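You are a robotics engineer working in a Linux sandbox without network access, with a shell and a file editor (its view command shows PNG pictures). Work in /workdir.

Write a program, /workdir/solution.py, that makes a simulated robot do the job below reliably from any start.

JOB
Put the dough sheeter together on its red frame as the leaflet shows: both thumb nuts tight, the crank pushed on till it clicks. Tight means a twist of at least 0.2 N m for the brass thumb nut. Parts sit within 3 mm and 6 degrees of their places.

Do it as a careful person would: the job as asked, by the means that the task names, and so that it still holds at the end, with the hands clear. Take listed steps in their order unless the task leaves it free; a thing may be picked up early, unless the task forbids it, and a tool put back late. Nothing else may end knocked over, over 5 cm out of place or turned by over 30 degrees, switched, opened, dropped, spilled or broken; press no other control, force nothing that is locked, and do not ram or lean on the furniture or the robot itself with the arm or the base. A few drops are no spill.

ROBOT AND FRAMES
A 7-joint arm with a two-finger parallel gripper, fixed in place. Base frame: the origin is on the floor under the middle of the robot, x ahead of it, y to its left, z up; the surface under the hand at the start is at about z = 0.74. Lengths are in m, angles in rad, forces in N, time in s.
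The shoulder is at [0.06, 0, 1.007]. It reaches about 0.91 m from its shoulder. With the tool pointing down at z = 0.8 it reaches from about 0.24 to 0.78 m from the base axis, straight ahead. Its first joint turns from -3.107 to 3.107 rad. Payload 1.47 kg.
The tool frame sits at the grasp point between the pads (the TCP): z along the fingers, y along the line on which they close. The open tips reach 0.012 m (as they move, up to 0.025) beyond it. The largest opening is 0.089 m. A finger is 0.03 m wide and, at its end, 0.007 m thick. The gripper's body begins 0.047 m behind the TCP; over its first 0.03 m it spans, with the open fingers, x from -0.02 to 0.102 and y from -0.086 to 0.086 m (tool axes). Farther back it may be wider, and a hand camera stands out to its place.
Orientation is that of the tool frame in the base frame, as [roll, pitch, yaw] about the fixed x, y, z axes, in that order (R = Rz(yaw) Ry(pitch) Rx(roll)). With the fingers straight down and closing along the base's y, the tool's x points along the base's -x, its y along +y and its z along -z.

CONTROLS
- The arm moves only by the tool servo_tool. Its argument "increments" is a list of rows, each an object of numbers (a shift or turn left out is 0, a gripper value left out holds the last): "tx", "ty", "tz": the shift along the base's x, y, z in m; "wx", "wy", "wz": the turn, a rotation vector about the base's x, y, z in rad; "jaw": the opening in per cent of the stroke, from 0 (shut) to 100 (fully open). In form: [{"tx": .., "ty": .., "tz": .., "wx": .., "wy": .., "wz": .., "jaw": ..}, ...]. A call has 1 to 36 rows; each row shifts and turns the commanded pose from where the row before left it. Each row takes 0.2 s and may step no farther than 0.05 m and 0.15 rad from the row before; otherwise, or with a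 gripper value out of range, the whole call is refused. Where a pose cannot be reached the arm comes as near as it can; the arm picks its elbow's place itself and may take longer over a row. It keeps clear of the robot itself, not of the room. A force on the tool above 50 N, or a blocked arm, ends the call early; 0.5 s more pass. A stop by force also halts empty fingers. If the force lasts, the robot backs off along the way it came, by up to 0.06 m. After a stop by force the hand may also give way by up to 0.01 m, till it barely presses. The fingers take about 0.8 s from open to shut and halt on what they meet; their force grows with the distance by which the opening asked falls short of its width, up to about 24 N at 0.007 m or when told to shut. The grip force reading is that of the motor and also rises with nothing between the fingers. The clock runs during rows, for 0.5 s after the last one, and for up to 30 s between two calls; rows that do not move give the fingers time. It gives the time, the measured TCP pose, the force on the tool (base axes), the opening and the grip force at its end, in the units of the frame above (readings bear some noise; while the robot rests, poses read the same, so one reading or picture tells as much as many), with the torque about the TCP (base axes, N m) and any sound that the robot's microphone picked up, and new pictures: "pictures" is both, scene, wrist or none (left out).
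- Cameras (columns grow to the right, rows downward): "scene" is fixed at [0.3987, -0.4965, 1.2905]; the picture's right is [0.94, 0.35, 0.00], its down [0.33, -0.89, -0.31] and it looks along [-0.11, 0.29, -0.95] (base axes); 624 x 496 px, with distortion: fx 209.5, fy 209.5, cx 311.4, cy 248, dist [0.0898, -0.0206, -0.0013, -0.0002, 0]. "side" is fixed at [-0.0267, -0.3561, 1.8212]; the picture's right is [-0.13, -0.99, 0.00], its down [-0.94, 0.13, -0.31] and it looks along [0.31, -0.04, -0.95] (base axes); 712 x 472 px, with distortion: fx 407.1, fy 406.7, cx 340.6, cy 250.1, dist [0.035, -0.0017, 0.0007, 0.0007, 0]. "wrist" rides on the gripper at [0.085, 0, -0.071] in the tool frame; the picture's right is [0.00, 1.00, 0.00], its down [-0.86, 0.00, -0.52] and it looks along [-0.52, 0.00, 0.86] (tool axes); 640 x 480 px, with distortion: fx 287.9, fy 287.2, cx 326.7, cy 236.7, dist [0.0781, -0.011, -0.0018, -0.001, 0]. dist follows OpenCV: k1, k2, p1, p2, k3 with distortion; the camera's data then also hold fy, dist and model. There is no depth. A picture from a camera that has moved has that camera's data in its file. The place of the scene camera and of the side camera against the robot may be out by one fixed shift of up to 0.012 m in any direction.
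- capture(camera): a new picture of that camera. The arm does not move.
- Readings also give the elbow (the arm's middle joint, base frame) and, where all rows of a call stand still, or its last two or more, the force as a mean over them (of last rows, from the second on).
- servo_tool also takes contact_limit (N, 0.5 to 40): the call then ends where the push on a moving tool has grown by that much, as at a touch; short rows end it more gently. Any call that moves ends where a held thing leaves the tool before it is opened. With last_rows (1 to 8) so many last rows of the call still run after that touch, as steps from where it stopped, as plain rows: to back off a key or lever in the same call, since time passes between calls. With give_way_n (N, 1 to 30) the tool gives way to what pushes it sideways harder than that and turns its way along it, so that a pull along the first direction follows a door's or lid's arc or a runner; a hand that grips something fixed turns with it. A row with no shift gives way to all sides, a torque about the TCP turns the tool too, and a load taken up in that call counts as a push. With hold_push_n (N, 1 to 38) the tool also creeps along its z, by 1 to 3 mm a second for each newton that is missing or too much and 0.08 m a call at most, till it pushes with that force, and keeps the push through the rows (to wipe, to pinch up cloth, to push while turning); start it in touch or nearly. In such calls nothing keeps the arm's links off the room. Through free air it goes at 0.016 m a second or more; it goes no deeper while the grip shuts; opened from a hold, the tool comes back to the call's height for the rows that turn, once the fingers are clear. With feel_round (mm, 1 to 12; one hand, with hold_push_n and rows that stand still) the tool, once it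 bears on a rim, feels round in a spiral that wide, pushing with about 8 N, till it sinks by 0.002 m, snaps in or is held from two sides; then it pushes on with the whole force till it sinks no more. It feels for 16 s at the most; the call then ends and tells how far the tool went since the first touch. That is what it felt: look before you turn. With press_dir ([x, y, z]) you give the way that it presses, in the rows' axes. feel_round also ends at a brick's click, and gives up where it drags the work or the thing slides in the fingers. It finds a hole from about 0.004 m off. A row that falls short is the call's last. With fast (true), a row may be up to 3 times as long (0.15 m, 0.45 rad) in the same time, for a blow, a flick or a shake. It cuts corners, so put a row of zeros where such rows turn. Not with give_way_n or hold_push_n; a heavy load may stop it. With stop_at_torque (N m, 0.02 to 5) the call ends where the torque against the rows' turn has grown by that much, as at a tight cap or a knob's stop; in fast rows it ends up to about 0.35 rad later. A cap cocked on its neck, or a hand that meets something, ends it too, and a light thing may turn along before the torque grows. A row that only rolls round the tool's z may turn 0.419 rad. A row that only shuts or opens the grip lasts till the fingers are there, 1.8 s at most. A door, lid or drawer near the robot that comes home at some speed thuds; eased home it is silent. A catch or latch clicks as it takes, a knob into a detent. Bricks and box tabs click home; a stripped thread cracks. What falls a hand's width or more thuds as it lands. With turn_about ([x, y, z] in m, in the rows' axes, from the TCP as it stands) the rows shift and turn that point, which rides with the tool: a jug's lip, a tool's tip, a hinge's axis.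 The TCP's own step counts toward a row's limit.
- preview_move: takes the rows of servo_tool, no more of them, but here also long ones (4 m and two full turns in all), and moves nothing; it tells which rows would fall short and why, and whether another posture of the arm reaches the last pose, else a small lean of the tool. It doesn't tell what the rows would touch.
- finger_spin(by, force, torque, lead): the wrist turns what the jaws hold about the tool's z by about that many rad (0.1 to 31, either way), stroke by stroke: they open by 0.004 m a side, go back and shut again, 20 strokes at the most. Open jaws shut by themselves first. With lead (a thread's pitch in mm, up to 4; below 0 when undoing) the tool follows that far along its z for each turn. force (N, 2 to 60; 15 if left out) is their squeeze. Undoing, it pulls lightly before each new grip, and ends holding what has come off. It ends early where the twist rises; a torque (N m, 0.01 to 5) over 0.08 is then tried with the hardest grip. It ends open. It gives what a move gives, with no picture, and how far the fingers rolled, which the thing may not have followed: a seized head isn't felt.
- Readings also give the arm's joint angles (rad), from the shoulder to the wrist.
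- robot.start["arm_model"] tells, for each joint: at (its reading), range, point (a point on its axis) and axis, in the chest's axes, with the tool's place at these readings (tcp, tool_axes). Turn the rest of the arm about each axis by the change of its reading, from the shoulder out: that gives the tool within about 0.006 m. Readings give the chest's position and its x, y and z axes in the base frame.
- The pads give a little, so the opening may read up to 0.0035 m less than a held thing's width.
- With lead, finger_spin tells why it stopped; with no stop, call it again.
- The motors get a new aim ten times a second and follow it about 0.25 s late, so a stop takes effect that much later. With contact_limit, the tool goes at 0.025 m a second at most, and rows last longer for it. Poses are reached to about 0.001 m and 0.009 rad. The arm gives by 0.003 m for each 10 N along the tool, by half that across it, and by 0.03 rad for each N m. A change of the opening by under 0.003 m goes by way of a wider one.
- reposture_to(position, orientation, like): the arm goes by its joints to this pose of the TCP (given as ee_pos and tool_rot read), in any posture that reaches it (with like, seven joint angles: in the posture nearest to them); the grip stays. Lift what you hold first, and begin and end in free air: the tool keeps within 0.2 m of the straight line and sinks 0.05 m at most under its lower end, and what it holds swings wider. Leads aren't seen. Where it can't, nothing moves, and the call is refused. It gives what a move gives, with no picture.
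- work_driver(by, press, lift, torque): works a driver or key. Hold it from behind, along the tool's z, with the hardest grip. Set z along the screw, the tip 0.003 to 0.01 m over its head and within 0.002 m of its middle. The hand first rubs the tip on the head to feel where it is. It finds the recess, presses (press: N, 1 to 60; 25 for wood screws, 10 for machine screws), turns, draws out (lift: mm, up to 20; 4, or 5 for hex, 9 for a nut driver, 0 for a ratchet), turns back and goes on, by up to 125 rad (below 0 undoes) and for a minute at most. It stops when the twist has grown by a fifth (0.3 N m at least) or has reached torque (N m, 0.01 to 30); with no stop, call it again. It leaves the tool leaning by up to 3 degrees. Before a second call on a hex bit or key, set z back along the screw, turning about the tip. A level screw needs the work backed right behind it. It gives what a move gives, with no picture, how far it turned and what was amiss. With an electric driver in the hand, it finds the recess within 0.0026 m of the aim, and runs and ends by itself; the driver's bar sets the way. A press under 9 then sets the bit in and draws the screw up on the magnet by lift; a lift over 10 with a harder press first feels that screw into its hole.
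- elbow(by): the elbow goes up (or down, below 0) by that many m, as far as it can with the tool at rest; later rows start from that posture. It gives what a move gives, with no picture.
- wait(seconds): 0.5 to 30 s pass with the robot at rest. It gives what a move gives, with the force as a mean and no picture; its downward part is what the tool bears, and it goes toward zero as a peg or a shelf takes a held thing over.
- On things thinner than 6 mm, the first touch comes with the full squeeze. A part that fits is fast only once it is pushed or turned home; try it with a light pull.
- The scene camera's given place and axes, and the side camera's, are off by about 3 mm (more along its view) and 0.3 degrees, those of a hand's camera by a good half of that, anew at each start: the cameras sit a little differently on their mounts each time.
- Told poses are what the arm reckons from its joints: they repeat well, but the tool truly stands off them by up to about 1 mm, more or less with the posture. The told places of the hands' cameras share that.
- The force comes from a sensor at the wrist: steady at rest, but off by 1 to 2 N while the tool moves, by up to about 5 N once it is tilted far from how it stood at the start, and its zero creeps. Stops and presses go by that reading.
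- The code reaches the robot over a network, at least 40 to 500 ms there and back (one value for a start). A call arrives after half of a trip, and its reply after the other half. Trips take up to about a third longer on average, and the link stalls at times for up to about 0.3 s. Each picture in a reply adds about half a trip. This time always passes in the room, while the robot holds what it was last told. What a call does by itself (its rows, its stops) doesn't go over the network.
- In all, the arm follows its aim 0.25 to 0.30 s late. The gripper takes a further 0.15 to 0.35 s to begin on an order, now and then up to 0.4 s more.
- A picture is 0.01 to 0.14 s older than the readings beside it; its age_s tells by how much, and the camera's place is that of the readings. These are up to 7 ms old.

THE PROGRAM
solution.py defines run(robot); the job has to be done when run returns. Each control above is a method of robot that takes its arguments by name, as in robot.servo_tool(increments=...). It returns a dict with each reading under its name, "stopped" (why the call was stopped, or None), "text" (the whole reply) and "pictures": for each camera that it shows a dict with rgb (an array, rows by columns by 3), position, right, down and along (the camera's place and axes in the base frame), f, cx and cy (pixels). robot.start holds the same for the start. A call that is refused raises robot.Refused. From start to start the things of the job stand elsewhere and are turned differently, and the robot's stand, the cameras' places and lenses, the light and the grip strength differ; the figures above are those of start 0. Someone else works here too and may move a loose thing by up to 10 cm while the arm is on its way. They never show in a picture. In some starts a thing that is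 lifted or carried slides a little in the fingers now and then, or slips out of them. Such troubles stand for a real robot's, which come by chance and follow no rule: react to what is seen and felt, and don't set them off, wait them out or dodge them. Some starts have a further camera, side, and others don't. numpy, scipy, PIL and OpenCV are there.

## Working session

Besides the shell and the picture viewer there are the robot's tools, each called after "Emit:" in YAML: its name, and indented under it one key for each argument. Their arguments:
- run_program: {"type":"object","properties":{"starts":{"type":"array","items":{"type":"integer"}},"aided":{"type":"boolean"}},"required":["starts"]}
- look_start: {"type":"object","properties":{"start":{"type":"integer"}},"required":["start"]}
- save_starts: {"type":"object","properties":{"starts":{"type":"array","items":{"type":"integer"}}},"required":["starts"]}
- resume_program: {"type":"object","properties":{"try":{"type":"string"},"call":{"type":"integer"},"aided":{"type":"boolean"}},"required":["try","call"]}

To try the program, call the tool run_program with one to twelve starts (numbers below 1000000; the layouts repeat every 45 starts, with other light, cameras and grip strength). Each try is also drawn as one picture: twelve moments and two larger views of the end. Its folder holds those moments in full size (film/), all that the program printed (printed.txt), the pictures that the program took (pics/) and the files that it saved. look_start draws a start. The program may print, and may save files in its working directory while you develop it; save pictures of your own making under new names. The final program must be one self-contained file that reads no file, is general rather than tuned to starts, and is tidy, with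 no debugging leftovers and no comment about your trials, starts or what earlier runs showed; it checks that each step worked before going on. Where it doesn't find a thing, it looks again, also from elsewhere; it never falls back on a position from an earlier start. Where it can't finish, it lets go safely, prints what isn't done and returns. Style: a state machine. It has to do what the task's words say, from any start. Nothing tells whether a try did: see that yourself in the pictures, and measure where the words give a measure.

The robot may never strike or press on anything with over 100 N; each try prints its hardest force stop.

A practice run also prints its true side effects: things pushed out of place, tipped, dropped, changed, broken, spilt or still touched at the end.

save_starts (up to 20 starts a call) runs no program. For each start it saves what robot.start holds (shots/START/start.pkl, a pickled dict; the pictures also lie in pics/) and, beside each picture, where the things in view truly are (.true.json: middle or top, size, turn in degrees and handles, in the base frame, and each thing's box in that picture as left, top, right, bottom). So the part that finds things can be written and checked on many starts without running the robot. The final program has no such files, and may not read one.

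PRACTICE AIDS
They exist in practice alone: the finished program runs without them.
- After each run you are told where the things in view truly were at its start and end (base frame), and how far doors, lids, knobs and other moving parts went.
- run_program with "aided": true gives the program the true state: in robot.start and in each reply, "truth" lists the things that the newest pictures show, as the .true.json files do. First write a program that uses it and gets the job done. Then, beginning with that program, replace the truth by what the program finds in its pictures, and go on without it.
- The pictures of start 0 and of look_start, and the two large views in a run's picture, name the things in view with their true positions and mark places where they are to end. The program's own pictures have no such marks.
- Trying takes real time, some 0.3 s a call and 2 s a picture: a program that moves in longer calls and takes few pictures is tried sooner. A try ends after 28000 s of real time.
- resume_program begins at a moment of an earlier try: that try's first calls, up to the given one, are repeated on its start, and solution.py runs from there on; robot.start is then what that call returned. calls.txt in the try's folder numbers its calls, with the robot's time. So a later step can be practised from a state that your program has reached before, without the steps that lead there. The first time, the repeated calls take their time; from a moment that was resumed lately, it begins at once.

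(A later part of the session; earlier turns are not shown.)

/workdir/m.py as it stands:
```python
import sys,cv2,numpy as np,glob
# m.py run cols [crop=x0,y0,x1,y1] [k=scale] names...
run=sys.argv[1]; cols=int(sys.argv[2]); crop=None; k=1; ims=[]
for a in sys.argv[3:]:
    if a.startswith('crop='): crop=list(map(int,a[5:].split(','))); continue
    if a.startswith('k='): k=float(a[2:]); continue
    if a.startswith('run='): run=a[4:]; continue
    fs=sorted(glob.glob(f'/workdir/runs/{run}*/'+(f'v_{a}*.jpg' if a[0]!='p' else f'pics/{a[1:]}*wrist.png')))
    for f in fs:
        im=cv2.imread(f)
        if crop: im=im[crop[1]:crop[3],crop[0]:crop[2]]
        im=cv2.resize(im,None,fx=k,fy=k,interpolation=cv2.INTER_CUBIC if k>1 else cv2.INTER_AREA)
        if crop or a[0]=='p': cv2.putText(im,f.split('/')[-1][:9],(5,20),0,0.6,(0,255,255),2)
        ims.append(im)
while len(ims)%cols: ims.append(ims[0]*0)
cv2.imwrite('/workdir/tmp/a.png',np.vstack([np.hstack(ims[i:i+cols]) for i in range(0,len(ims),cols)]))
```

```bash
cd /workdir && grep -n "" runs/034_start10/log.txt | tail -95 | sed 's/ \+/ /g' | cut -c1-220 | head -75;  ls runs/034_start10/v_* | tail -22 | xargs -n1 basename | tr '\n' ' '
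```

```text
528: #233 t622.0 servo9 {'contact_limit': 8} [688.6 65.1 913.7] F [ 0.2 -0.2 0.1] M [0.02 0.04 0.02] w25.6 q357 [-0.04 0.02 -0.01] el 1.22 PIC 
529: held 0.47 [-0.16 -0.18 -0.15 -0.13 -0.1 0.01] [0.47 0.42 0.42 0.42 0.41]
530: frame 0.53 170.51 [ 0.18 0.02 0.06 -0.08 -0.06 0.18]
531: miss [-0.16 0.27 20.98 3.5 5.82 2.18]
532: #234 t623.5 servo2 {'contact_limit': 8} [688.8 65.1 913.8] F [ 0.1 -0.5 0.4] M [0.08 0.02 0.02] w25.6 q357 [-0.04 0.03 -0. ] el 1.22 
533:== start_nut thumb nut cpu132 MB474
534: #235 t627.1 servo17 {'contact_limit': 3, 'give_way_n': 3.0} [688.7 65.8 899.2] F [ 0.3 -0.3 1.1] M [0.09 0. 0.03] w25.2 q357 [-0.04 0.02 -0.01] el 1.21 stopped in row 15: TOUCH
535: lower [-0.07 -0.56 6.49 -0.67 -4.19 3.2 ]
536: #236 t628.4 servo1 [688.7 65.8 899.2] F [-0.1 -0.3 0.8] M [ 0.05 -0.01 0.02] w39.6 q357 [-0.04 0.02 -0.01] el 1.21 
537:== tighten thumb nut cpu132 MB474
538: #237 t629.4 servo2 {'contact_limit': 6} [688.7 65.8 899.2] F [ 0.1 -0.3 0.8] M [0.05 0.01 0.02] w39.6 q357 [-0.04 0.02 -0.01] el 1.21 
539: #238 t693.9 finge0 {'by': 20, 'lead': 1.0, 'torque': 0.35} [687.9 65.3 897.5] F [ 0.1 -0.4 0.8] M [0.07 0.03 0.02] w38.4 q357 [-0.48 0.32 2.81] el 1.21 fingers rolled: 18.675 | strokes: 7
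540: spun [-0.26 -0.2 4.43]
541: #239 t756.2 finge0 {'by': 20, 'lead': 1.0, 'torque': 0.35} [688.6 65.3 896.2] F [-0.1 -0.6 0.8] M [ 0.08 -0.03 0.02] w38.4 q357 [-0.47 0.31 2.81] el 1.2 fingers rolled: 15.708 | strokes: 6
542: spun [ 0.44 -0.2 3.13]
543: #240 t801.0 finge0 {'by': 20, 'lead': 1.0, 'torque': 0.35} [688.9 65.6 895.7] F [-0.2 -0.6 0.4] M [ 0.1 -0.03 0.02] w38.0 q357 [ 0.08 -0.06 -0.17] el 1.21 fingers rolled: 3.595 | strokes: 5 | stopped: the twist at t
544: spun [0.74 0.1 2.63]
545: #241 t802.8 servo6 [688.7 65.4 935.2] F [ 0. -0.2 0.1] M [ 0.03 -0.01 0.02] w38.0 q357 [ 0.09 -0.06 -0.18] el 1.22 
546: #242 t803.6 servo1 [688.5 65.7 935.8] F [ 0.1 -0.3 0.7] M [0.06 0.01 0.03] w38.0 q357 [ 0.09 -0.06 -0.18] el 1.22 
547:== check thumb nut cpu132 MB474
548: #243 t804.4 servo1 [688.5 65.7 935.7] F [-0.2 -0.2 0.7] M [ 0.04 -0.03 0.02] w38.0 q357 [ 0.09 -0.06 -0.18] el 1.22 PIC 
549: frame 0.5 157.28 [ 0.13 -0.22 0.02 -0.03 -0.03 -0.13]
550: check [0.55 0.57] [ 0.51 0.04 0.96 13.85 35.85 -10.06] 103.19
551:== tick_off thumb nut cpu133 MB474
552:== choose thumb nut cpu133 MB474
553: plan 2.5 grasp 0.0 pick 2.5 tilt 0 open 42 place 0.0 tilt 0
554:== approach thumb nut cpu135 MB474
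555: #244 t811.9 servo20 [536.4 15.4 936. ] F [-0.1 -0.5 0.6] M [ 0.09 -0.03 0.02] w42.0 q357 [ 0.35 -0.02 -2.56] el 1.3 
556: #245 t813.5 servo4 [535.4 15.1 815.8] F [-0.1 -0.3 0.7] M [ 0.04 -0.02 0.03] w42.0 q357 [ 0.33 -0.13 -2.49] el 1.28 PIC 
557: look 0.57 [ 0.49 0.01 -0.01 0.01 0.01 -34.6 ]
558: plan 2.1 grasp 0.0 pick 2.1 tilt 0 open 42 place 0.0 tilt 0
559:== approach thumb nut cpu136 MB474
560: #246 t821.1 servo28 [535.7 15. 876.2] F [ 0.2 -0.4 0.3] M [0.07 0.02 0.02] w42.0 q357 [ 0.11 -0.02 0.61] el 1.29 
561: #247 t822.3 servo3 [536.3 15.9 815.7] F [-0.2 -0.4 0.4] M [ 0.06 -0.04 0.02] w42.0 q357 [ 0.1 -0.04 0.63] el 1.28 PIC 
562: look 0.43 [ 0.29 0.15 0.01 0.02 0.05 81.28]
563: plan 2.6 grasp 0.0 pick 2.6 tilt 0 open 42 place 0.0 tilt 0
564:== approach thumb nut cpu138 MB474
565: #248 t830.2 servo28 [535.8 16. 875.6] F [ 0.1 -0.3 0.6] M [0.06 0. 0.02] w42.0 q357 [ 0.31 -0.06 -2.58] el 1.29 
566: #249 t831.4 servo3 [537.5 14.7 816. ] F [ 0.1 -0.3 0.6] M [0.05 0. 0.02] w42.0 q357 [ 0.35 -0.15 -2.53] el 1.28 PIC 
567: look 0.59 [-0.17 -0.05 -0. -0. 0. -5.3 ]
568: plan 2.6 grasp 0.0 pick 2.6 tilt 0 open 42 place 0.0 tilt 0
569:== grasp thumb nut cpu140 MB474
570: #250 t834.5 servo1 [536.8 16.1 795.5] F [ 0.3 -0.6 0.4] M [0.09 0.03 0.02] w42.0 q357 [ 0.34 -0.17 -2.5 ] el 1.27 
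571: #251 t836.4 servo6 {'contact_limit': 8} [536.2 15.1 769.4] F [-0.2 -0.3 0.5] M [ 0.06 -0.03 0.02] w42.0 q357 [ 0.32 -0.21 -2.48] el 1.26 
572: #252 t838.3 servo1 [536.3 15. 769.6] F [ 0.1 -0.2 1.1] M [ 0.07 -0.01 0.03] w26.0 q357 [ 0.32 -0.21 -2.48] el 1.26 
573: #253 t840.3 servo7 [536.8 15.1 809.8] F [-0.1 -0.4 0.6] M [ 0.06 -0.02 0.01] w0.0 q357 [ 0.35 -0.15 -2.52] el 1.27 PIC 
574:== carry thumb nut cpu140 MB474
575:!! thumb nut, carry: it left the fingers
576:== recover thumb nut cpu140 MB474
577: #254 t841.8 servo1 [536.8 15.2 809.8] F [ 0.1 -0.3 0.5] M [0.05 0.01 0.01] w34.0 q357 [ 0.35 -0.15 -2.52] el 1.27 
578: #255 t844.2 servo9 [536.6 15. 930.7] F [ 0. -0.2 0.1] M [0.04 0. 0.01] w34.0 q357 [ 0.38 -0.02 -2.61] el 1.3 
579:== find thumb nut cpu140 MB474
580: #256 t847.2 servo8 [537.1 15.2 929.8] F [-0.1 -0.3 0.5] M [ 0.05 -0.01 0.02] w88.4 q357 [ 0.35 -0.03 -1.89] el 1.3 PIC 
581: #257 t851.4 servo17 [537.1 15.4 929.7] F [-0.5 -0.2 0.4] M [ 0.03 -0.07 0.02] w88.4 q357 [ 0.27 -0.03 0.02] el 1.3 PIC 
582: #258 t855.5 servo17 [537. 15.1 931.7] F [-0.3 -0.5 0.3] M [ 0.08 -0.04 0.02] w88.4 q357 [ 0.2 -0.02 1.91] el 1.3 PIC 
583: fallen 0.54 [ 0.54 0.06 0.76 3.14 -0.03 0. ]
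584:== choose thumb nut cpu142 MB474
585:!! thumb nut, choose: the hand finds no way to take it
586:== recover thumb nut cpu226 MB474
587: #259 t886.3 servo1 [537. 15.3 931.6] F [ 0.2 -0.3 0.6] M [0.05 0.03 0.03] w88.4 q357 [ 0.2 -0.02 1.91] el 1.3 
588:== find thumb nut cpu226 MB474
589: #260 t887.8 servo4 [542.3 56.5 930.3] F [-0.1 -0.5 0.6] M [ 0.08 -0.03 0.03] w88.4 q357 [ 0.24 -0.03 1.92] el 1.29 PIC 
590: #261 t891.9 servo17 [542.1 56.4 930.4] F [ 0.4 -0.2 0.6] M [0.03 0.06 0.03] w88.4 q357 [ 0.29 -0.02 0.02] el 1.29 PIC 
591: #262 t896.0 servo17 [541.8 56. 930.6] F [ 0. -0.8 0.3] M [0.12 0.01 0.03] w88.4 q357 [ 0.36 -0.03 -1.88] el 1.29 PIC 
592: fallen 0.58 [0.54 0.06 0.76 3.14 0.01 0. ]
593:== choose thumb nut cpu229 MB474
594:!! thumb nut, choose: the hand finds no way to take it
595:== recover thumb nut cpu307 MB474
596: #263 t926.9 servo1 [541.8 56. 930.6] F [-0.1 -0.6 0.6] M [ 0.1 -0.02 0.03] w88.4 q357 [ 0.36 -0.03 -1.88] el 1.29 
597:== find thumb nut cpu307 MB474
598: #264 t928.1 servo3 [541.8 56.1 930.5] F [ 0. -0.6 0.7] M [0.1 0.01 0.02] w88.4 q357 [ 0.36 -0.04 -1.87] el 1.29 PIC 
599: #265 t932.2 servo17 [541.4 57. 930.6] F [ 0.1 -0.6 0.6] M [0.09 0.01 0.02] w88.4 q357 [ 0.26 -0.04 0.03] el 1.29 PIC 
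600: #266 t936.3 servo17 [541.4 56.9 930.9] F [ 0.1 -0.7 0.5] M [0.11 0.01 0.03] w88.4 q357 [ 0.17 -0.02 1.91] el 1.29 PIC 
601: fallen 0.57 [ 0.54 0.06 0.76 -3.14 -0. -0. ]
602:== choose thumb nut cpu309 MB474
v_227_approach.jpg v_231_carry.jpg v_233_align.jpg v_243_check.jpg v_245_approach.jpg v_247_approach.jpg v_249_approach.jpg v_256_find.jpg v_257_find.jpg v_258_find.jpg v_260_find.jpg v_261_find.jpg v_262_find.jpg v_264_find.jpg v_265_find.jpg v_266_find.jpg v_268_find.jpg v_269_find.jpg v_270_find.jpg v_272_find.jpg v_273_find.jpg v_274_find.jpg 
```

```bash
cd /workdir && python3 m.py 034_start10 2 249 256 257 258; python3 - <<'E'
import cv2,numpy as np
a=cv2.imread('/workdir/tmp/a.png')
z=[cv2.resize(cv2.imread(f'/workdir/runs/034_start10/v_{n}_find.jpg')[100:340,160:480],None,fx=2,fy=2,interpolation=cv2.INTER_CUBIC) for n in (260,261)]
cv2.imwrite('/workdir/tmp/a.png',np.vstack([a,np.hstack(z)]))
E
python3 lg.py 034_start11 268-322 | cut -c1-200
```

```text
##### 034_start11
 #268 t801.4 servo1 [673.9 -233.6 809.6] F [0. -0.1 -1.1] M [0.03 0.02 0.01] w34.3  
 #269 t803.5 servo7 {cl: 8} [673.6 -232. 776.3] F [0. -0.2 -1.2] M [0.04 0.02 0.01] w34.3  
 #270 t805.6 servo1 [673.7 -232.1 776.7] F [-0.4 -0.3 -0.6] M [0.13 0.05 0. ] w18.1  
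 #271 t807.6 servo7 [672.5 -232. 815.1] F [0. -0.2 -4.1] M [0.04 0.02 0.01] w18.1  PIC 
== carry top bridge cpu227 MB494
 held 0.52 [0.12 -0.27 -0.73 -4.02 6.57 1.86] [0.51 0.51 0.51 0.51 0.52]
 #272 t811.8 servo15 [586.7 29.3 956.3] F [0.1 -0.3 -4. ] M [0.06 0.05 0. ] w18.1  PIC 
== align top bridge cpu228 MB494
 held 0.53 [0.1 0.06 0.16 -3.32 -1.01 0.78] [0.53 0.44 0.44 0.44 0.45]
 frame 0.69 38.61 [-0.31 -0.17 -0.01 -0.01 -0.01 -0.17]
 miss [-0.21 0.05 64.25 -3.65 1.19 -6.55]
 #273 t815.1 servo9 {cl: 8} [586.6 29.2 920.1] F [0. -0.3 -3.9] M [0.05 0.02 0.02] w18.1  PIC 
 held 0.43 [-0.02 0.11 0.03 -1.2 -1.1 -0.55] [0.43 0.38 0.38 0.38 0.37]
 frame 0.61 61.42 [-0.16 0.12 -0.08 0.01 -0.05 0.03]
 miss [0.02 0.45 28.09 3.54 1.15 4.01]
 #274 t817.1 servo2 {cl: 8} [586.6 29.2 920.2] F [-0.3 -0.2 -3.9] M [0.03 -0.02 0.02] w18.1  
== insert top bridge cpu230 MB494
 #275 t822.0 servo18 {cl: 6, give_way_n: 3.0} [586.8 30. 892.7] F [-0.4 -0.2 -3.7] M [0.04 -0.01 0.01] w18.1  stopped in row 18: TOUCH
 lower [-0.14 -0.31 0.69 3.54 1.15 4.01]
== release top bridge cpu230 MB494
 #276 t823.2 servo3 {give_way_n: 2} [587.5 30.2 892.9] F [0.2 -0.3 -3.7] M [0.04 0.05 0.01] w18.1  
 #277 t824.4 servo1 [587.4 30.2 893. ] F [0. -0.2 -1.4] M [0.05 0.02 0.01] w32.4  
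 #278 t826.3 servo6 [587.5 30.1 932.6] F [0. -0.2 -1.3] M [0.03 0.03 0.01] w32.4  
 #279 t827.1 servo1 [587.6 30.1 932.8] F [0. -0.2 -1.1] M [0.03 0.02 0.01] w32.4  
== check top bridge cpu230 MB494
 #280 t828.0 servo1 [587.6 30.1 932.8] F [0.1 -0.1 -1.1] M [0.03 0.03 0.01] w32.4  PIC 
 frame 0.49 105.37 [-0.17 0.14 -0.01 -0.03 0.1 -0.26]
 check [0.53 0.53] [0.57 0.38 0.62 3.3 0.09 6.26] 259.12
== tick_off top bridge cpu231 MB494
== choose top bridge cpu231 MB494
 plan 0.2 grasp 0.0 pick 0.1 tilt 10 open 42 place 0.1 tilt 10
== approach thumb nut cpu234 MB494
 #281 t835.5 servo9 [432.3 -133.9 932.6] F [-0.4 0.1 -1.3] M [0.02 0. 0. ] w41.6  
 #282 t837.0 servo4 [431.7 -132.9 817.2] F [0. -0.1 -1.1] M [0.03 0.04 0. ] w41.6  PIC 
 look 0.55 [0.74 -0.43 0.01 0.01 0.02 -160.11]
 plan 0.2 grasp 0.0 pick 0.1 tilt 10 open 42 place 0.1 tilt 10
== approach thumb nut cpu235 MB494
 #283 t839.9 servo5 [434.6 -132.2 817.6] F [-0.1 -0.1 -1.3] M [0.03 0.04 0.01] w41.6  
 #284 t840.9 servo2 [432.4 -132.9 817.5] F [-0.1 0.1 -1.2] M [0. 0.03 0. ] w41.6  PIC 
 look 0.54 [-0.05 0.21 0. -0. 0. -142.32]
 plan 0.2 grasp 0.0 pick 0.1 tilt 10 open 42 place 0.1 tilt 10
== grasp thumb nut cpu237 MB494
 #285 t843.6 servo1 [433.4 -133.3 797. ] F [-0.1 -0.1 -1.2] M [0.04 0.03 0. ] w41.6  
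 #286 t845.4 servo6 {cl: 8} [434. -132.3 769.2] F [-0.1 0.1 -0.9] M [0. 0.03 0.01] w41.6  
 #287 t846.8 servo1 [434. -132.3 769.2] F [-0.2 0.3 -1. ] M [-0.02 0.01 0.02] w0.0  
!! thumb nut, grasp: the fingers did not close on the part
== recover thumb nut cpu237 MB494
 #288 t848.2 servo1 [434. -132.2 769.2] F [-0.1 0.3 -1. ] M [-0.02 0.02 0.02] w34.0  
 #289 t851.1 servo11 [434. -132. 929.7] F [0.2 0.2 -1.4] M [0. 0.08 0.01] w34.0  
== choose thumb nut cpu237 MB494
 plan 0.2 grasp 0.0 pick 0.1 tilt 10 open 42 place 0.1 tilt 10
== approach thumb nut cpu239 MB494
 #290 t855.0 servo6 [432.9 -133. 817.5] F [-0.1 0.1 -0.9] M [0. 0.02 0.01] w42.1  
 #291 t856.1 servo2 [433.4 -133.7 817.7] F [-0.1 0. -1. ] M [0.02 0.03 0. ] w42.1  PIC 
 look -0.32 [7.54 2.53 -0. -0.01 -0. 182.54]
!! thumb nut, approach: it is not where it was
 plan 0.2 grasp 0.0 pick 0.1 tilt 10 open 42 place 0.1 tilt 10
== recover thumb nut cpu239 MB494
 #292 t858.7 servo8 [433.4 -133.1 929.6] F [0. 0.2 -1.2] M [-0.01 0.06 0.01] w42.1  
== find thumb nut cpu239 MB494
 #293 t863.5 servo17 [430.1 -132. 930.4] F [0.2 -0.3 -0.9] M [0.05 0.05 0.01] w88.8  PIC 
 #294 t867.6 servo17 [430.4 -131.7 930.6] F [0.1 -0.4 -0.9] M [0.07 0.03 0.02] w88.8  PIC 
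 #295 t871.8 servo17 [430.1 -131.5 930.4] F [0.1 -0.1 -1.1] M [0.04 0.04 0.01] w88.8  PIC 
== choose thumb nut cpu240 MB494
 plan 0.2 grasp 0.0 pick 0.1 tilt 10 open 42 place 0.1 tilt 10
== approach thumb nut cpu241 MB494
 #296 t878.4 servo16 [476.7 -158.2 817.5] F [0. 0.4 -0.7] M [-0.02 0.03 0.02] w42.1  
 #297 t879.4 servo2 [476.9 -158.1 817.7] F [0.1 0.4 -0.7] M [-0.03 0.05 0.02] w42.1  PIC 
 look 0.56 [0.15 -0.08 0.01 0.03 0.04 -140.38]
 plan 0.2 grasp 0.0 pick 0.1 tilt 10 open 42 place 0.1 tilt 10
== approach thumb nut cpu242 MB494
 #298 t882.3 servo5 [477.5 -157.6 816.7] F [0.2 0.3 -1. ] M [-0.02 0.07 0.02] w42.1  
 #299 t883.3 servo2 [477. -156.7 817.8] F [0.2 0.3 -1. ] M [-0.02 0.07 0.02] w42.1  PIC 
 look 0.54 [-0.09 -0.2 0.01 -0.02 0.02 137.89]
 plan 0.2 grasp 0.0 pick 0.1 tilt 10 open 42 place 0.1 tilt 10
== approach thumb nut cpu244 MB494
 #300 t886.8 servo5 [476.1 -158.7 817.7] F [0.1 0.3 -0.9] M [-0.01 0.05 0.01] w42.1  
 #301 t887.9 servo2 [477.7 -158.5 817.6] F [0.1 0.2 -0.8] M [0. 0.05 0.01] w42.4  PIC 
 look 0.55 [-0.06 0.28 0.01 0.04 0.04 -63.76]
 plan 0.2 grasp 0.0 pick 0.1 tilt 10 open 42 place 0.1 tilt 10
== grasp thumb nut cpu246 MB494
 #302 t890.5 servo1 [476. -158.2 797.6] F [0.6 0. -0.6] M [0.01 0.11 0.02] w42.4 q357 [0.05 0.02 0.2 ] el 1.27 
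 #303 t892.4 servo6 {cl: 8} [476.4 -157.9 768. ] F [0.1 0.3 -1. ] M [-0.02 0.06 0.02] w42.1  
 #304 t894.4 servo1 [476.6 -158.1 768.3] F [0.1 0.3 -1. ] M [-0.02 0.06 0.02] w25.1  
 #305 t896.4 servo7 [476.7 -158.3 808.4] F [0. 0.3 -1.5] M [-0.01 0.04 0.01] w25.1  PIC 
== carry thumb nut cpu246 MB494
 held 0.47 [-0.13 0.02 -0.12 0.54 -0.11 -0.09] [0.47 0.4 0.4 0.41 0.38]
 #306 t899.8 servo13 [618.7 -62.5 932.8] F [-1. 1.2 -1.5] M [-0.03 -0.1 0. ] w0.0 q357 [0.11 0.08 0.8 ] el 1.25 PIC stopped in row 12: the held thing left the tool
!! thumb nut, carry: stopped in row 12: the held thing left the tool
== recover thumb nut cpu247 MB494
 #307 t901.3 servo1 [617.9 -62.9 933. ] F [0.2 0. -0.9] M [0.03 0.06 0.01] w34.0  
 #308 t902.2 servo1 [617.9 -62.9 933.1] F [0.2 0. -0.9] M [0.04 0.06 0.02] w34.0  
== find thumb nut cpu247 MB494
 #309 t905.6 servo11 [617.1 -59.6 930.1] F [0.2 -0.3 -1. ] M [0.06 0.05 0.01] w88.8  PIC 
 #310 t909.8 servo17 [617.6 -60.3 930.1] F [0.3 0.1 -1.2] M [0.01 0.06 0.02] w88.8  PIC 
 #311 t913.9 servo17 [617.1 -59.9 929.7] F [0.5 -0.3 -1.1] M [0.06 0.1 0.02] w88.8  PIC 
 fallen 0.46 [0.55 -0.16 0.74 -0. -0. -0. ]
== choose thumb nut cpu249 MB494
 plan 0.5 grasp 0.0 pick 0.5 tilt 0 open 42 place 0.0 tilt 0
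== approach thumb nut cpu250 MB494
 #312 t923.0 servo20 [546.9 -157.4 816.3] F [0.3 -0.1 -1.2] M [0.02 0.06 0.01] w41.3  
 #313 t924.0 servo2 [547.2 -157.4 816.4] F [0.2 0. -1.1] M [0.02 0.05 0.02] w41.3  PIC 
 look 0.34 [0.23 -4.19 -0.02 -0.04 -0.03 167.27]
 plan 0.4 grasp 0.0 pick 0.4 tilt 0 open 42 place 0.0 tilt 0
== grasp thumb nut cpu252 MB494
 #314 t926.9 servo2 [546.9 -161.8 796.2] F [0.4 0. -1.2] M [0.01 0.08 0.02] w41.3  
 #315 t928.7 servo6 {cl: 8} [547. -160.7 768.7] F [0.2 -0.2 -1.1] M [0.05 0.05 0.02] w41.3  
 #316 t930.1 servo1 [546.9 -160.7 768.6] F [0.2 -0.1 -1.3] M [0.05 0.06 0.01] w25.9  
 #317 t932.4 servo7 [546.5 -160.7 809.3] F [0.3 0. -1. ] M [0.02 0.07 0.01] w0.0  PIC stopped in row 7: the held thing left the tool
!! thumb nut, grasp: stopped in row 7: the held thing left the tool
== recover thumb nut cpu252 MB494
 #318 t933.9 servo1 [546.6 -160.8 809.5] F [0.3 0.1 -1.1] M [0.01 0.07 0.01] w34.0  
 #319 t936.4 servo9 [546.6 -160.7 930.2] F [0.3 -0.3 -1.2] M [0.06 0.06 0.01] w34.0  
== find thumb nut cpu252 MB494
 #320 t941.2 servo17 [546.8 -160.4 930.4] F [0.2 -0.3 -0.9] M [0.05 0.06 0.02] w88.3  PIC 
 #321 t945.3 servo17 [546.5 -161. 930. ] F [0.3 -0.1 -1. ] M [0.03 0.06 0.01] w88.3  PIC 
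 #322 t949.5 servo17 [546.6 -161.1 930.5] F [0.5 -0.2 -1.1] M [0.04 0.1 0.02] w88.3  PIC 
 fallen 0.61 [0.54 -0.16 0.76 -3.14 -0.02 -0. ]
== choose thumb nut cpu255 MB494
!! thumb nut, choose: the hand finds no way to take it
!! left: [(thumb nut, 2), (crank, 1)]
```

View /workdir/tmp/a.png

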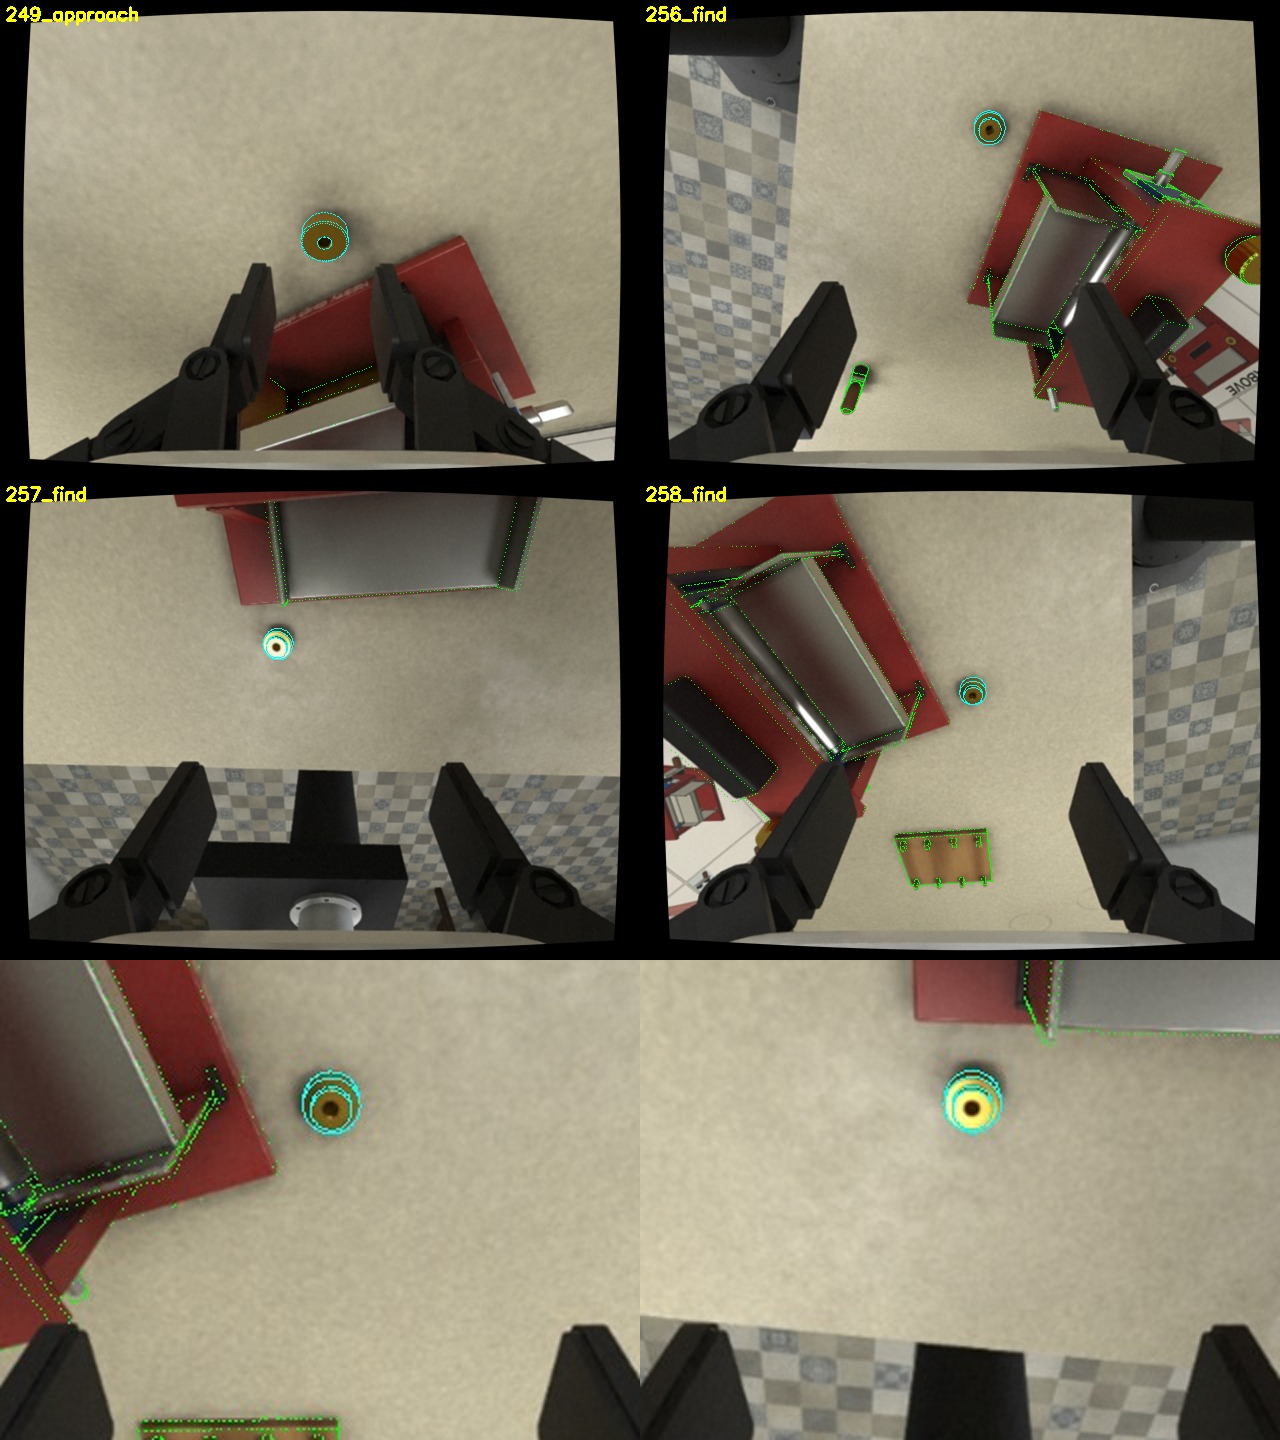

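```bash
cd /workdir && python3 lg.py 034_start11 28-72 | cut -c1-220;  ls runs/034_start11/v_* | xargs -n1 basename | tr '\n' ' ' | cut -c200-900
```

```text
##### 034_start11
 #28 t58.9 elbow0 {by: 0.3} [587.4 35.9 950.6] F [0.1 0. 0.2] M [0. 0.02 0. ] w88.8  out of reach, approached as far as the arm can: row 1
 #29 t59.7 servo1 [587.4 36. 950.6] F [0. -0.1 0.4] M [0.02 0. 0. ] w88.8  PIC 
cam [1.13 -1. 1.11 -1.78 4.71 1.45] frame55 leafl44 tin27 topbr60 crumb54 blueb50 blueb44 thumb61 thumb60 short49 short39 longd17 rolle35 feedt58 feedt53 crank55 white57 white55 white54 white43
== choose_crank_side crumb tray cpu70 MB494
 sides [8.35 inf]
== choose crumb tray cpu71 MB494
 plan 4.0 grasp 1.3 pick 2.1 tilt 0 open 51 place 0.7 tilt 0
== approach crumb tray cpu71 MB494
 #30 t97.0 servo30 [385. 74.3 844.6] F [0.1 -0.2 0.2] M [0.03 0.02 0.01] w50.8  
 #31 t98.1 elbow0 {by: 0.3} [385.1 74.5 844.6] F [0.1 -0.2 0.3] M [0.03 0.03 0.01] w50.8  out of reach, approached as far as the arm can: row 1
 #32 t99.2 servo2 [384.9 74.9 815.3] F [0. -0.2 0.2] M [0.04 0.02 0.01] w50.8  PIC 
 look 0.6 [0.2 0.6 0. -0.17 -0.27 17.35]
 plan 4.0 grasp 1.3 pick 2.1 tilt 0 open 51 place 0.7 tilt 0
== grasp crumb tray cpu72 MB494
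 #33 t101.0 servo1 [384.6 73.8 795.4] F [-0.4 -0.2 0.1] M [0.04 -0.04 0. ] w50.8 q357 [0.68 0.15 1.7 ] el 1.3 
 #34 t102.8 servo6 {cl: 8} [385.6 75.2 767.9] F [0. -0.1 0.4] M [0.02 0.02 0. ] w50.8  
 #35 t104.6 servo1 [385.9 74.8 768. ] F [0. -0.2 0.4] M [0.03 0.01 0.01] w35.1  
 #36 t106.6 servo7 [385.7 74.8 807.9] F [0. -0.2 0.1] M [0.02 0.01 0. ] w35.1  PIC 
== carry crumb tray cpu72 MB494
 held 0.49 [-0.02 -0.18 -0. 1.41 0.16 -4.51] [0.49 0.43 0.43 0.39 0.35]
 #37 t111.2 servo16 [614.9 27.5 941.8] F [0.1 -0.1 0.2] M [0. 0.02 0.01] w34.8  PIC 
== align crumb tray cpu73 MB494
 held 0.36 [-1.93 0.19 2.84 -0.98 52.76 -0.42] [0.26 0.23 0.36 0.34 0.26]
 frame 0.55 248.96 [-0.24 0.16 0.02 -0.09 -0.08 -0.53]
 miss [-1.76 -0.08 157.79 1.68 -49.08 3.38]
 #38 t118.5 servo31 {cl: 8} [617.8 27.4 794.9] F [-0.2 -0.1 0. ] M [0.02 -0.03 0.01] w34.8  PIC 
 held 0.44 [0.01 -0.09 -0.01 -0.01 0.07 2.09] [0.44 0.37 0.37 0.29 0.25]
 frame 0.51 305.57 [-0.25 -0.11 0.14 0.52 0.21 -0.86]
 miss [-0.27 -0.14 11.92 -7.01 -9.89 -7.45]
 #39 t120.2 servo2 {cl: 8} [619.1 27.9 794.8] F [-0.2 0. 0.1] M [0. -0.05 0. ] w34.8  
== insert crumb tray cpu74 MB494
 #40 t123.3 servo15 {cl: 6, give_way_n: 3.0} [618.4 27.1 786.5] F [-0.5 -0.4 0.6] M [0.06 -0.04 0.01] w34.8  stopped in row 13: TOUCH
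 lower [0.26 -0.52 3.61 -0.96 -6.94 2.27]
 #41 t140.6 servo4 {press_dir: [-0.0, -0.0, -1.0], hold_push_n: 8, feel_round: 3} [618.2 26.6 785.4] F [1.9 1.8 8. ] M [-0.02 -0.09 -0.33] w34.8 q357 [0.39 -0.29 0.3 ] el 1.22 the tool went since the first touch: [-0.002
 felt [0.44 -1.14 2.17 6.3 -17.92 12.94]
 #42 t142.0 servo4 {press_dir: [-0.0, -0.0, -1.0], hold_push_n: 1} [614.8 26.1 784.3] F [1.5 1.9 0.1] M [0.1 0.04 0.01] w34.8 q357 [0.39 -0.28 0.3 ] el 1.22 
 felt [-3.28 -1.65 1.44 5.23 -5.94 3.96]
== release crumb tray cpu74 MB494
 #43 t143.2 servo3 {give_way_n: 2} [614.8 26.1 784.3] F [1.3 1.9 0.1] M [0.1 0.02 0.01] w34.8 q357 [0.39 -0.28 0.3 ] el 1.22 
 #44 t144.7 servo1 [614.7 24.7 784.3] F [0. -0.2 0.3] M [0.03 0. 0.01] w48.9 q357 [0.39 -0.28 0.3 ] el 1.22 
 #45 t146.5 servo6 [614.8 25. 824.8] F [0.1 -0.3 0.2] M [0.05 0.02 0. ] w48.9  
 #46 t148.3 servo6 [614.7 24.5 930.1] F [0.2 -0.2 -0.3] M [0.04 0.05 0. ] w48.9  
== check crumb tray cpu74 MB494
 #47 t149.2 servo1 [614.8 24.5 930. ] F [0.1 0. 0. ] M [0. 0.02 0. ] w48.9  PIC 
 frame 0.53 380.33 [0.15 0.08 0.22 -0.07 -0.11 0.29]
 check [0.49 0.5 ] [-1.97 0.42 -1.61 -31.49 2.44 -1.38] 216.06
 #48 t154.2 servo16 [587.2 30.8 970.6] F [-0.1 -0.5 -0.1] M [0.08 -0.02 0. ] w88.8  PIC 
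 #49 t158.3 servo17 [587.5 29.3 970.3] F [0. -0.4 0. ] M [0.06 0.01 0.01] w88.8  PIC 
 #50 t162.4 servo17 [587. 28.7 970.2] F [0.1 -0.4 0. ] M [0.05 0.02 0.01] w88.8  PIC 
 check [0.46 0.5 ] [-0.52 -0.07 2.85 64.11 -23.15 10. ] 812.17
!! crumb tray, check: it does not sit in its seat
== recover crumb tray cpu76 MB494
 #51 t164.6 servo1 [587. 28.7 970.3] F [0. -0.4 0.2] M [0.06 0. 0.01] w88.8  
== choose crumb tray cpu76 MB494
 plan 3.2 grasp 1.3 pick 1.3 tilt 4 open 51 place 0.7 tilt 0
== approach crumb tray cpu76 MB494
 #52 t169.8 servo18 [614.4 27. 894.8] F [0. -0.5 0.2] M [0.09 0. 0.01] w50.8  
 #53 t171.0 servo3 [614.7 26.7 834.3] F [-0.1 -0.2 0. ] M [0.04 -0.01 0.01] w50.8  PIC 
 look 0.52 [1.55 -1.54 0. -0.22 -0.73 -7.89]
 plan 3.2 grasp 1.3 pick 1.3 tilt 4 open 51 place 0.7 tilt 0
== grasp crumb tray cpu77 MB494
 #54 t172.6 servo1 [615.6 25.1 814.9] F [-0.1 -0.2 0. ] M [0.04 -0.01 0.01] w50.8  
 #55 t174.7 servo7 {cl: 8} [615.9 25.4 783. ] F [0.2 -0.1 0.1] M [0.02 0.03 0.01] w50.8  
 #56 t176.6 servo1 [615.9 25. 783.2] F [0.1 0.3 0.1] M [0.03 0.01 0.02] w35.6  
 #57 t178.6 servo7 [616.3 24.9 823.4] F [0. -0.4 -0.2] M [0.06 0. 0.01] w35.6  PIC 
== carry crumb tray cpu77 MB494
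 held 0.42 [0.07 -0.17 0.09 -1.5 0.46 -3.79] [0.42 0.37 0.33 0.29 0.29]
 #58 t180.8 servo5 [615.2 27.7 936.2] F [0.2 -0.4 -0.1] M [0.05 0.03 0.01] w35.1  PIC 
== align crumb tray cpu77 MB494
 held 0.43 [-0. -0.32 -0. -3. 0.16 -2.56] [0.43 0.36 0.39 0.23 0.38]
 frame 0.54 254.08 [-0.4 -0.16 -0.04 0. 0.08 0.06]
 miss [-0.76 0.32 156.45 -2.63 3.4 3.32]
 #59 t187.9 servo30 {cl: 8} [615. 28.1 791. ] F [-0.1 -0.2 -0.1] M [0.04 -0.01 0.01] w35.1  PIC 
 held 0.4 [0.01 -0.14 0.01 -2.18 0.05 0.72] [0.4 0.35 0.31 0.23 0.26]
 frame 0.48 299.61 [0.23 0.02 0.02 0.34 0.07 0.08]
 miss [-0.49 0.8 11. 0.49 -4.6 3.52]
 #60 t189.6 servo2 {cl: 8} [615.6 27.3 791.2] F [0. -0.1 -0.3] M [0.02 -0.01 0.01] w35.1  
== insert crumb tray cpu79 MB494
 #61 t192.4 servo15 {cl: 6, give_way_n: 3.0} [615.3 26.9 785.3] F [-0.2 -0.1 1.1] M [0.06 0.06 0.01] w35.1  stopped in row 11: TOUCH
 lower [-0.32 -0.29 5.52 2.53 3.39 2.52]
 #62 t209.6 servo4 {press_dir: [-0.0, -0.0, -1.0], hold_push_n: 8, feel_round: 3} [617.6 27.7 782.3] F [-1.1 1.9 8.3] M [0.02 0.22 -0.03] w34.8  the tool went since the first touch: [0.0013, 0.0006, -0.0027]
 felt [2.35 0.04 2.07 0.59 -12.61 23.51]
 #63 t211.0 servo4 {press_dir: [-0.0, -0.0, -1.0], hold_push_n: 1} [616.5 26.6 782.7] F [2.1 1.8 0.1] M [0.07 0.01 -0.18] w34.8  
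 felt [1.45 -0.86 2.37 2.55 -16.6 15.53]
== release crumb tray cpu79 MB494
 #64 t212.3 servo3 {give_way_n: 2} [616.5 26.6 782.7] F [2.1 1.7 0.2] M [0.08 0.03 -0.18] w34.8  
 #65 t213.5 servo1 [616.2 26. 782.4] F [0.1 -0.4 0.1] M [0.06 0.02 0.01] w48.9  
 #66 t215.3 servo6 [616.3 26.2 822.1] F [0.2 -0.2 0.2] M [0.05 0.02 0. ] w48.9  
 #67 t217.2 servo6 [616. 26.5 929.8] F [0.1 -0.3 -0.2] M [0.05 0.03 0.01] w48.9  
== check crumb tray cpu79 MB494
 #68 t218.0 servo1 [616.2 26.4 929.7] F [0.1 -0.4 -0.1] M [0.06 0.02 0.01] w48.9  PIC 
 frame 0.54 366.99 [0.01 -0. 0.08 -0.06 -0.02 0.59]
 check [0.44 0.51] [0.3 -0.58 6.26 97.24 -19.17 3.59] 213.35
 #69 t223.1 servo16 [588.3 29.2 970.3] F [0.1 -0.3 0. ] M [0.05 0.02 0.01] w88.8  PIC 
 #70 t227.2 servo17 [587.9 31.8 970.7] F [0.3 -0.4 -0.1] M [0.05 0.05 0.01] w88.8  PIC 
 #71 t231.3 servo17 [587.8 29.6 970.3] F [0.1 -0.4 -0.1] M [0.07 0.03 0. ] w88.8  PIC 
 check [0.43 0.56] [-0.96 -0.61 2.48 102.22 -13.66 2.95] 812.73
!! crumb tray, check: it does not sit in its seat
== recover crumb tray cpu80 MB494
 #72 t233.4 servo1 [588. 29.6 970.5] F [0.1 -0.3 -0.1] M [0.06 0.02 0.01] w88.8  
== choose crumb tray cpu80 MB494
 plan 3.4 grasp 0.0 pick 1.5 tilt 6 open 51 place 1.9 tilt 0
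== approach crumb tray cpu86 MB494
.jpg v_026_survey.jpg v_029_survey.jpg v_032_approach.jpg v_036_carry.jpg v_038_align.jpg v_050_check.jpg v_053_approach.jpg v_057_carry.jpg v_059_align.jpg v_071_check.jpg v_074_approach.jpg v_077_find.jpg v_078_find.jpg v_079_find.jpg v_081_approach.jpg v_085_carry.jpg v_087_align.jpg v_094_check.jpg v_096_approach.jpg v_100_carry.jpg v_102_align.jpg v_109_check.jpg v_111_approach.jpg v_115_carry.jpg v_117_align.jpg v_127_check.jpg v_130_approach.jpg v_134_carry.jpg v_136_align.jpg v_143_check.jpg v_145_approach.jpg v_149_carry.jpg v_151_align.jpg v_158_check.jpg v_160_approach.jpg v_164_carry.jpg v_166_align.jpg v_173_check.jpg v_175_approach.jpg v_179_carry.jpg v_181_align.jpg v_188_check
```

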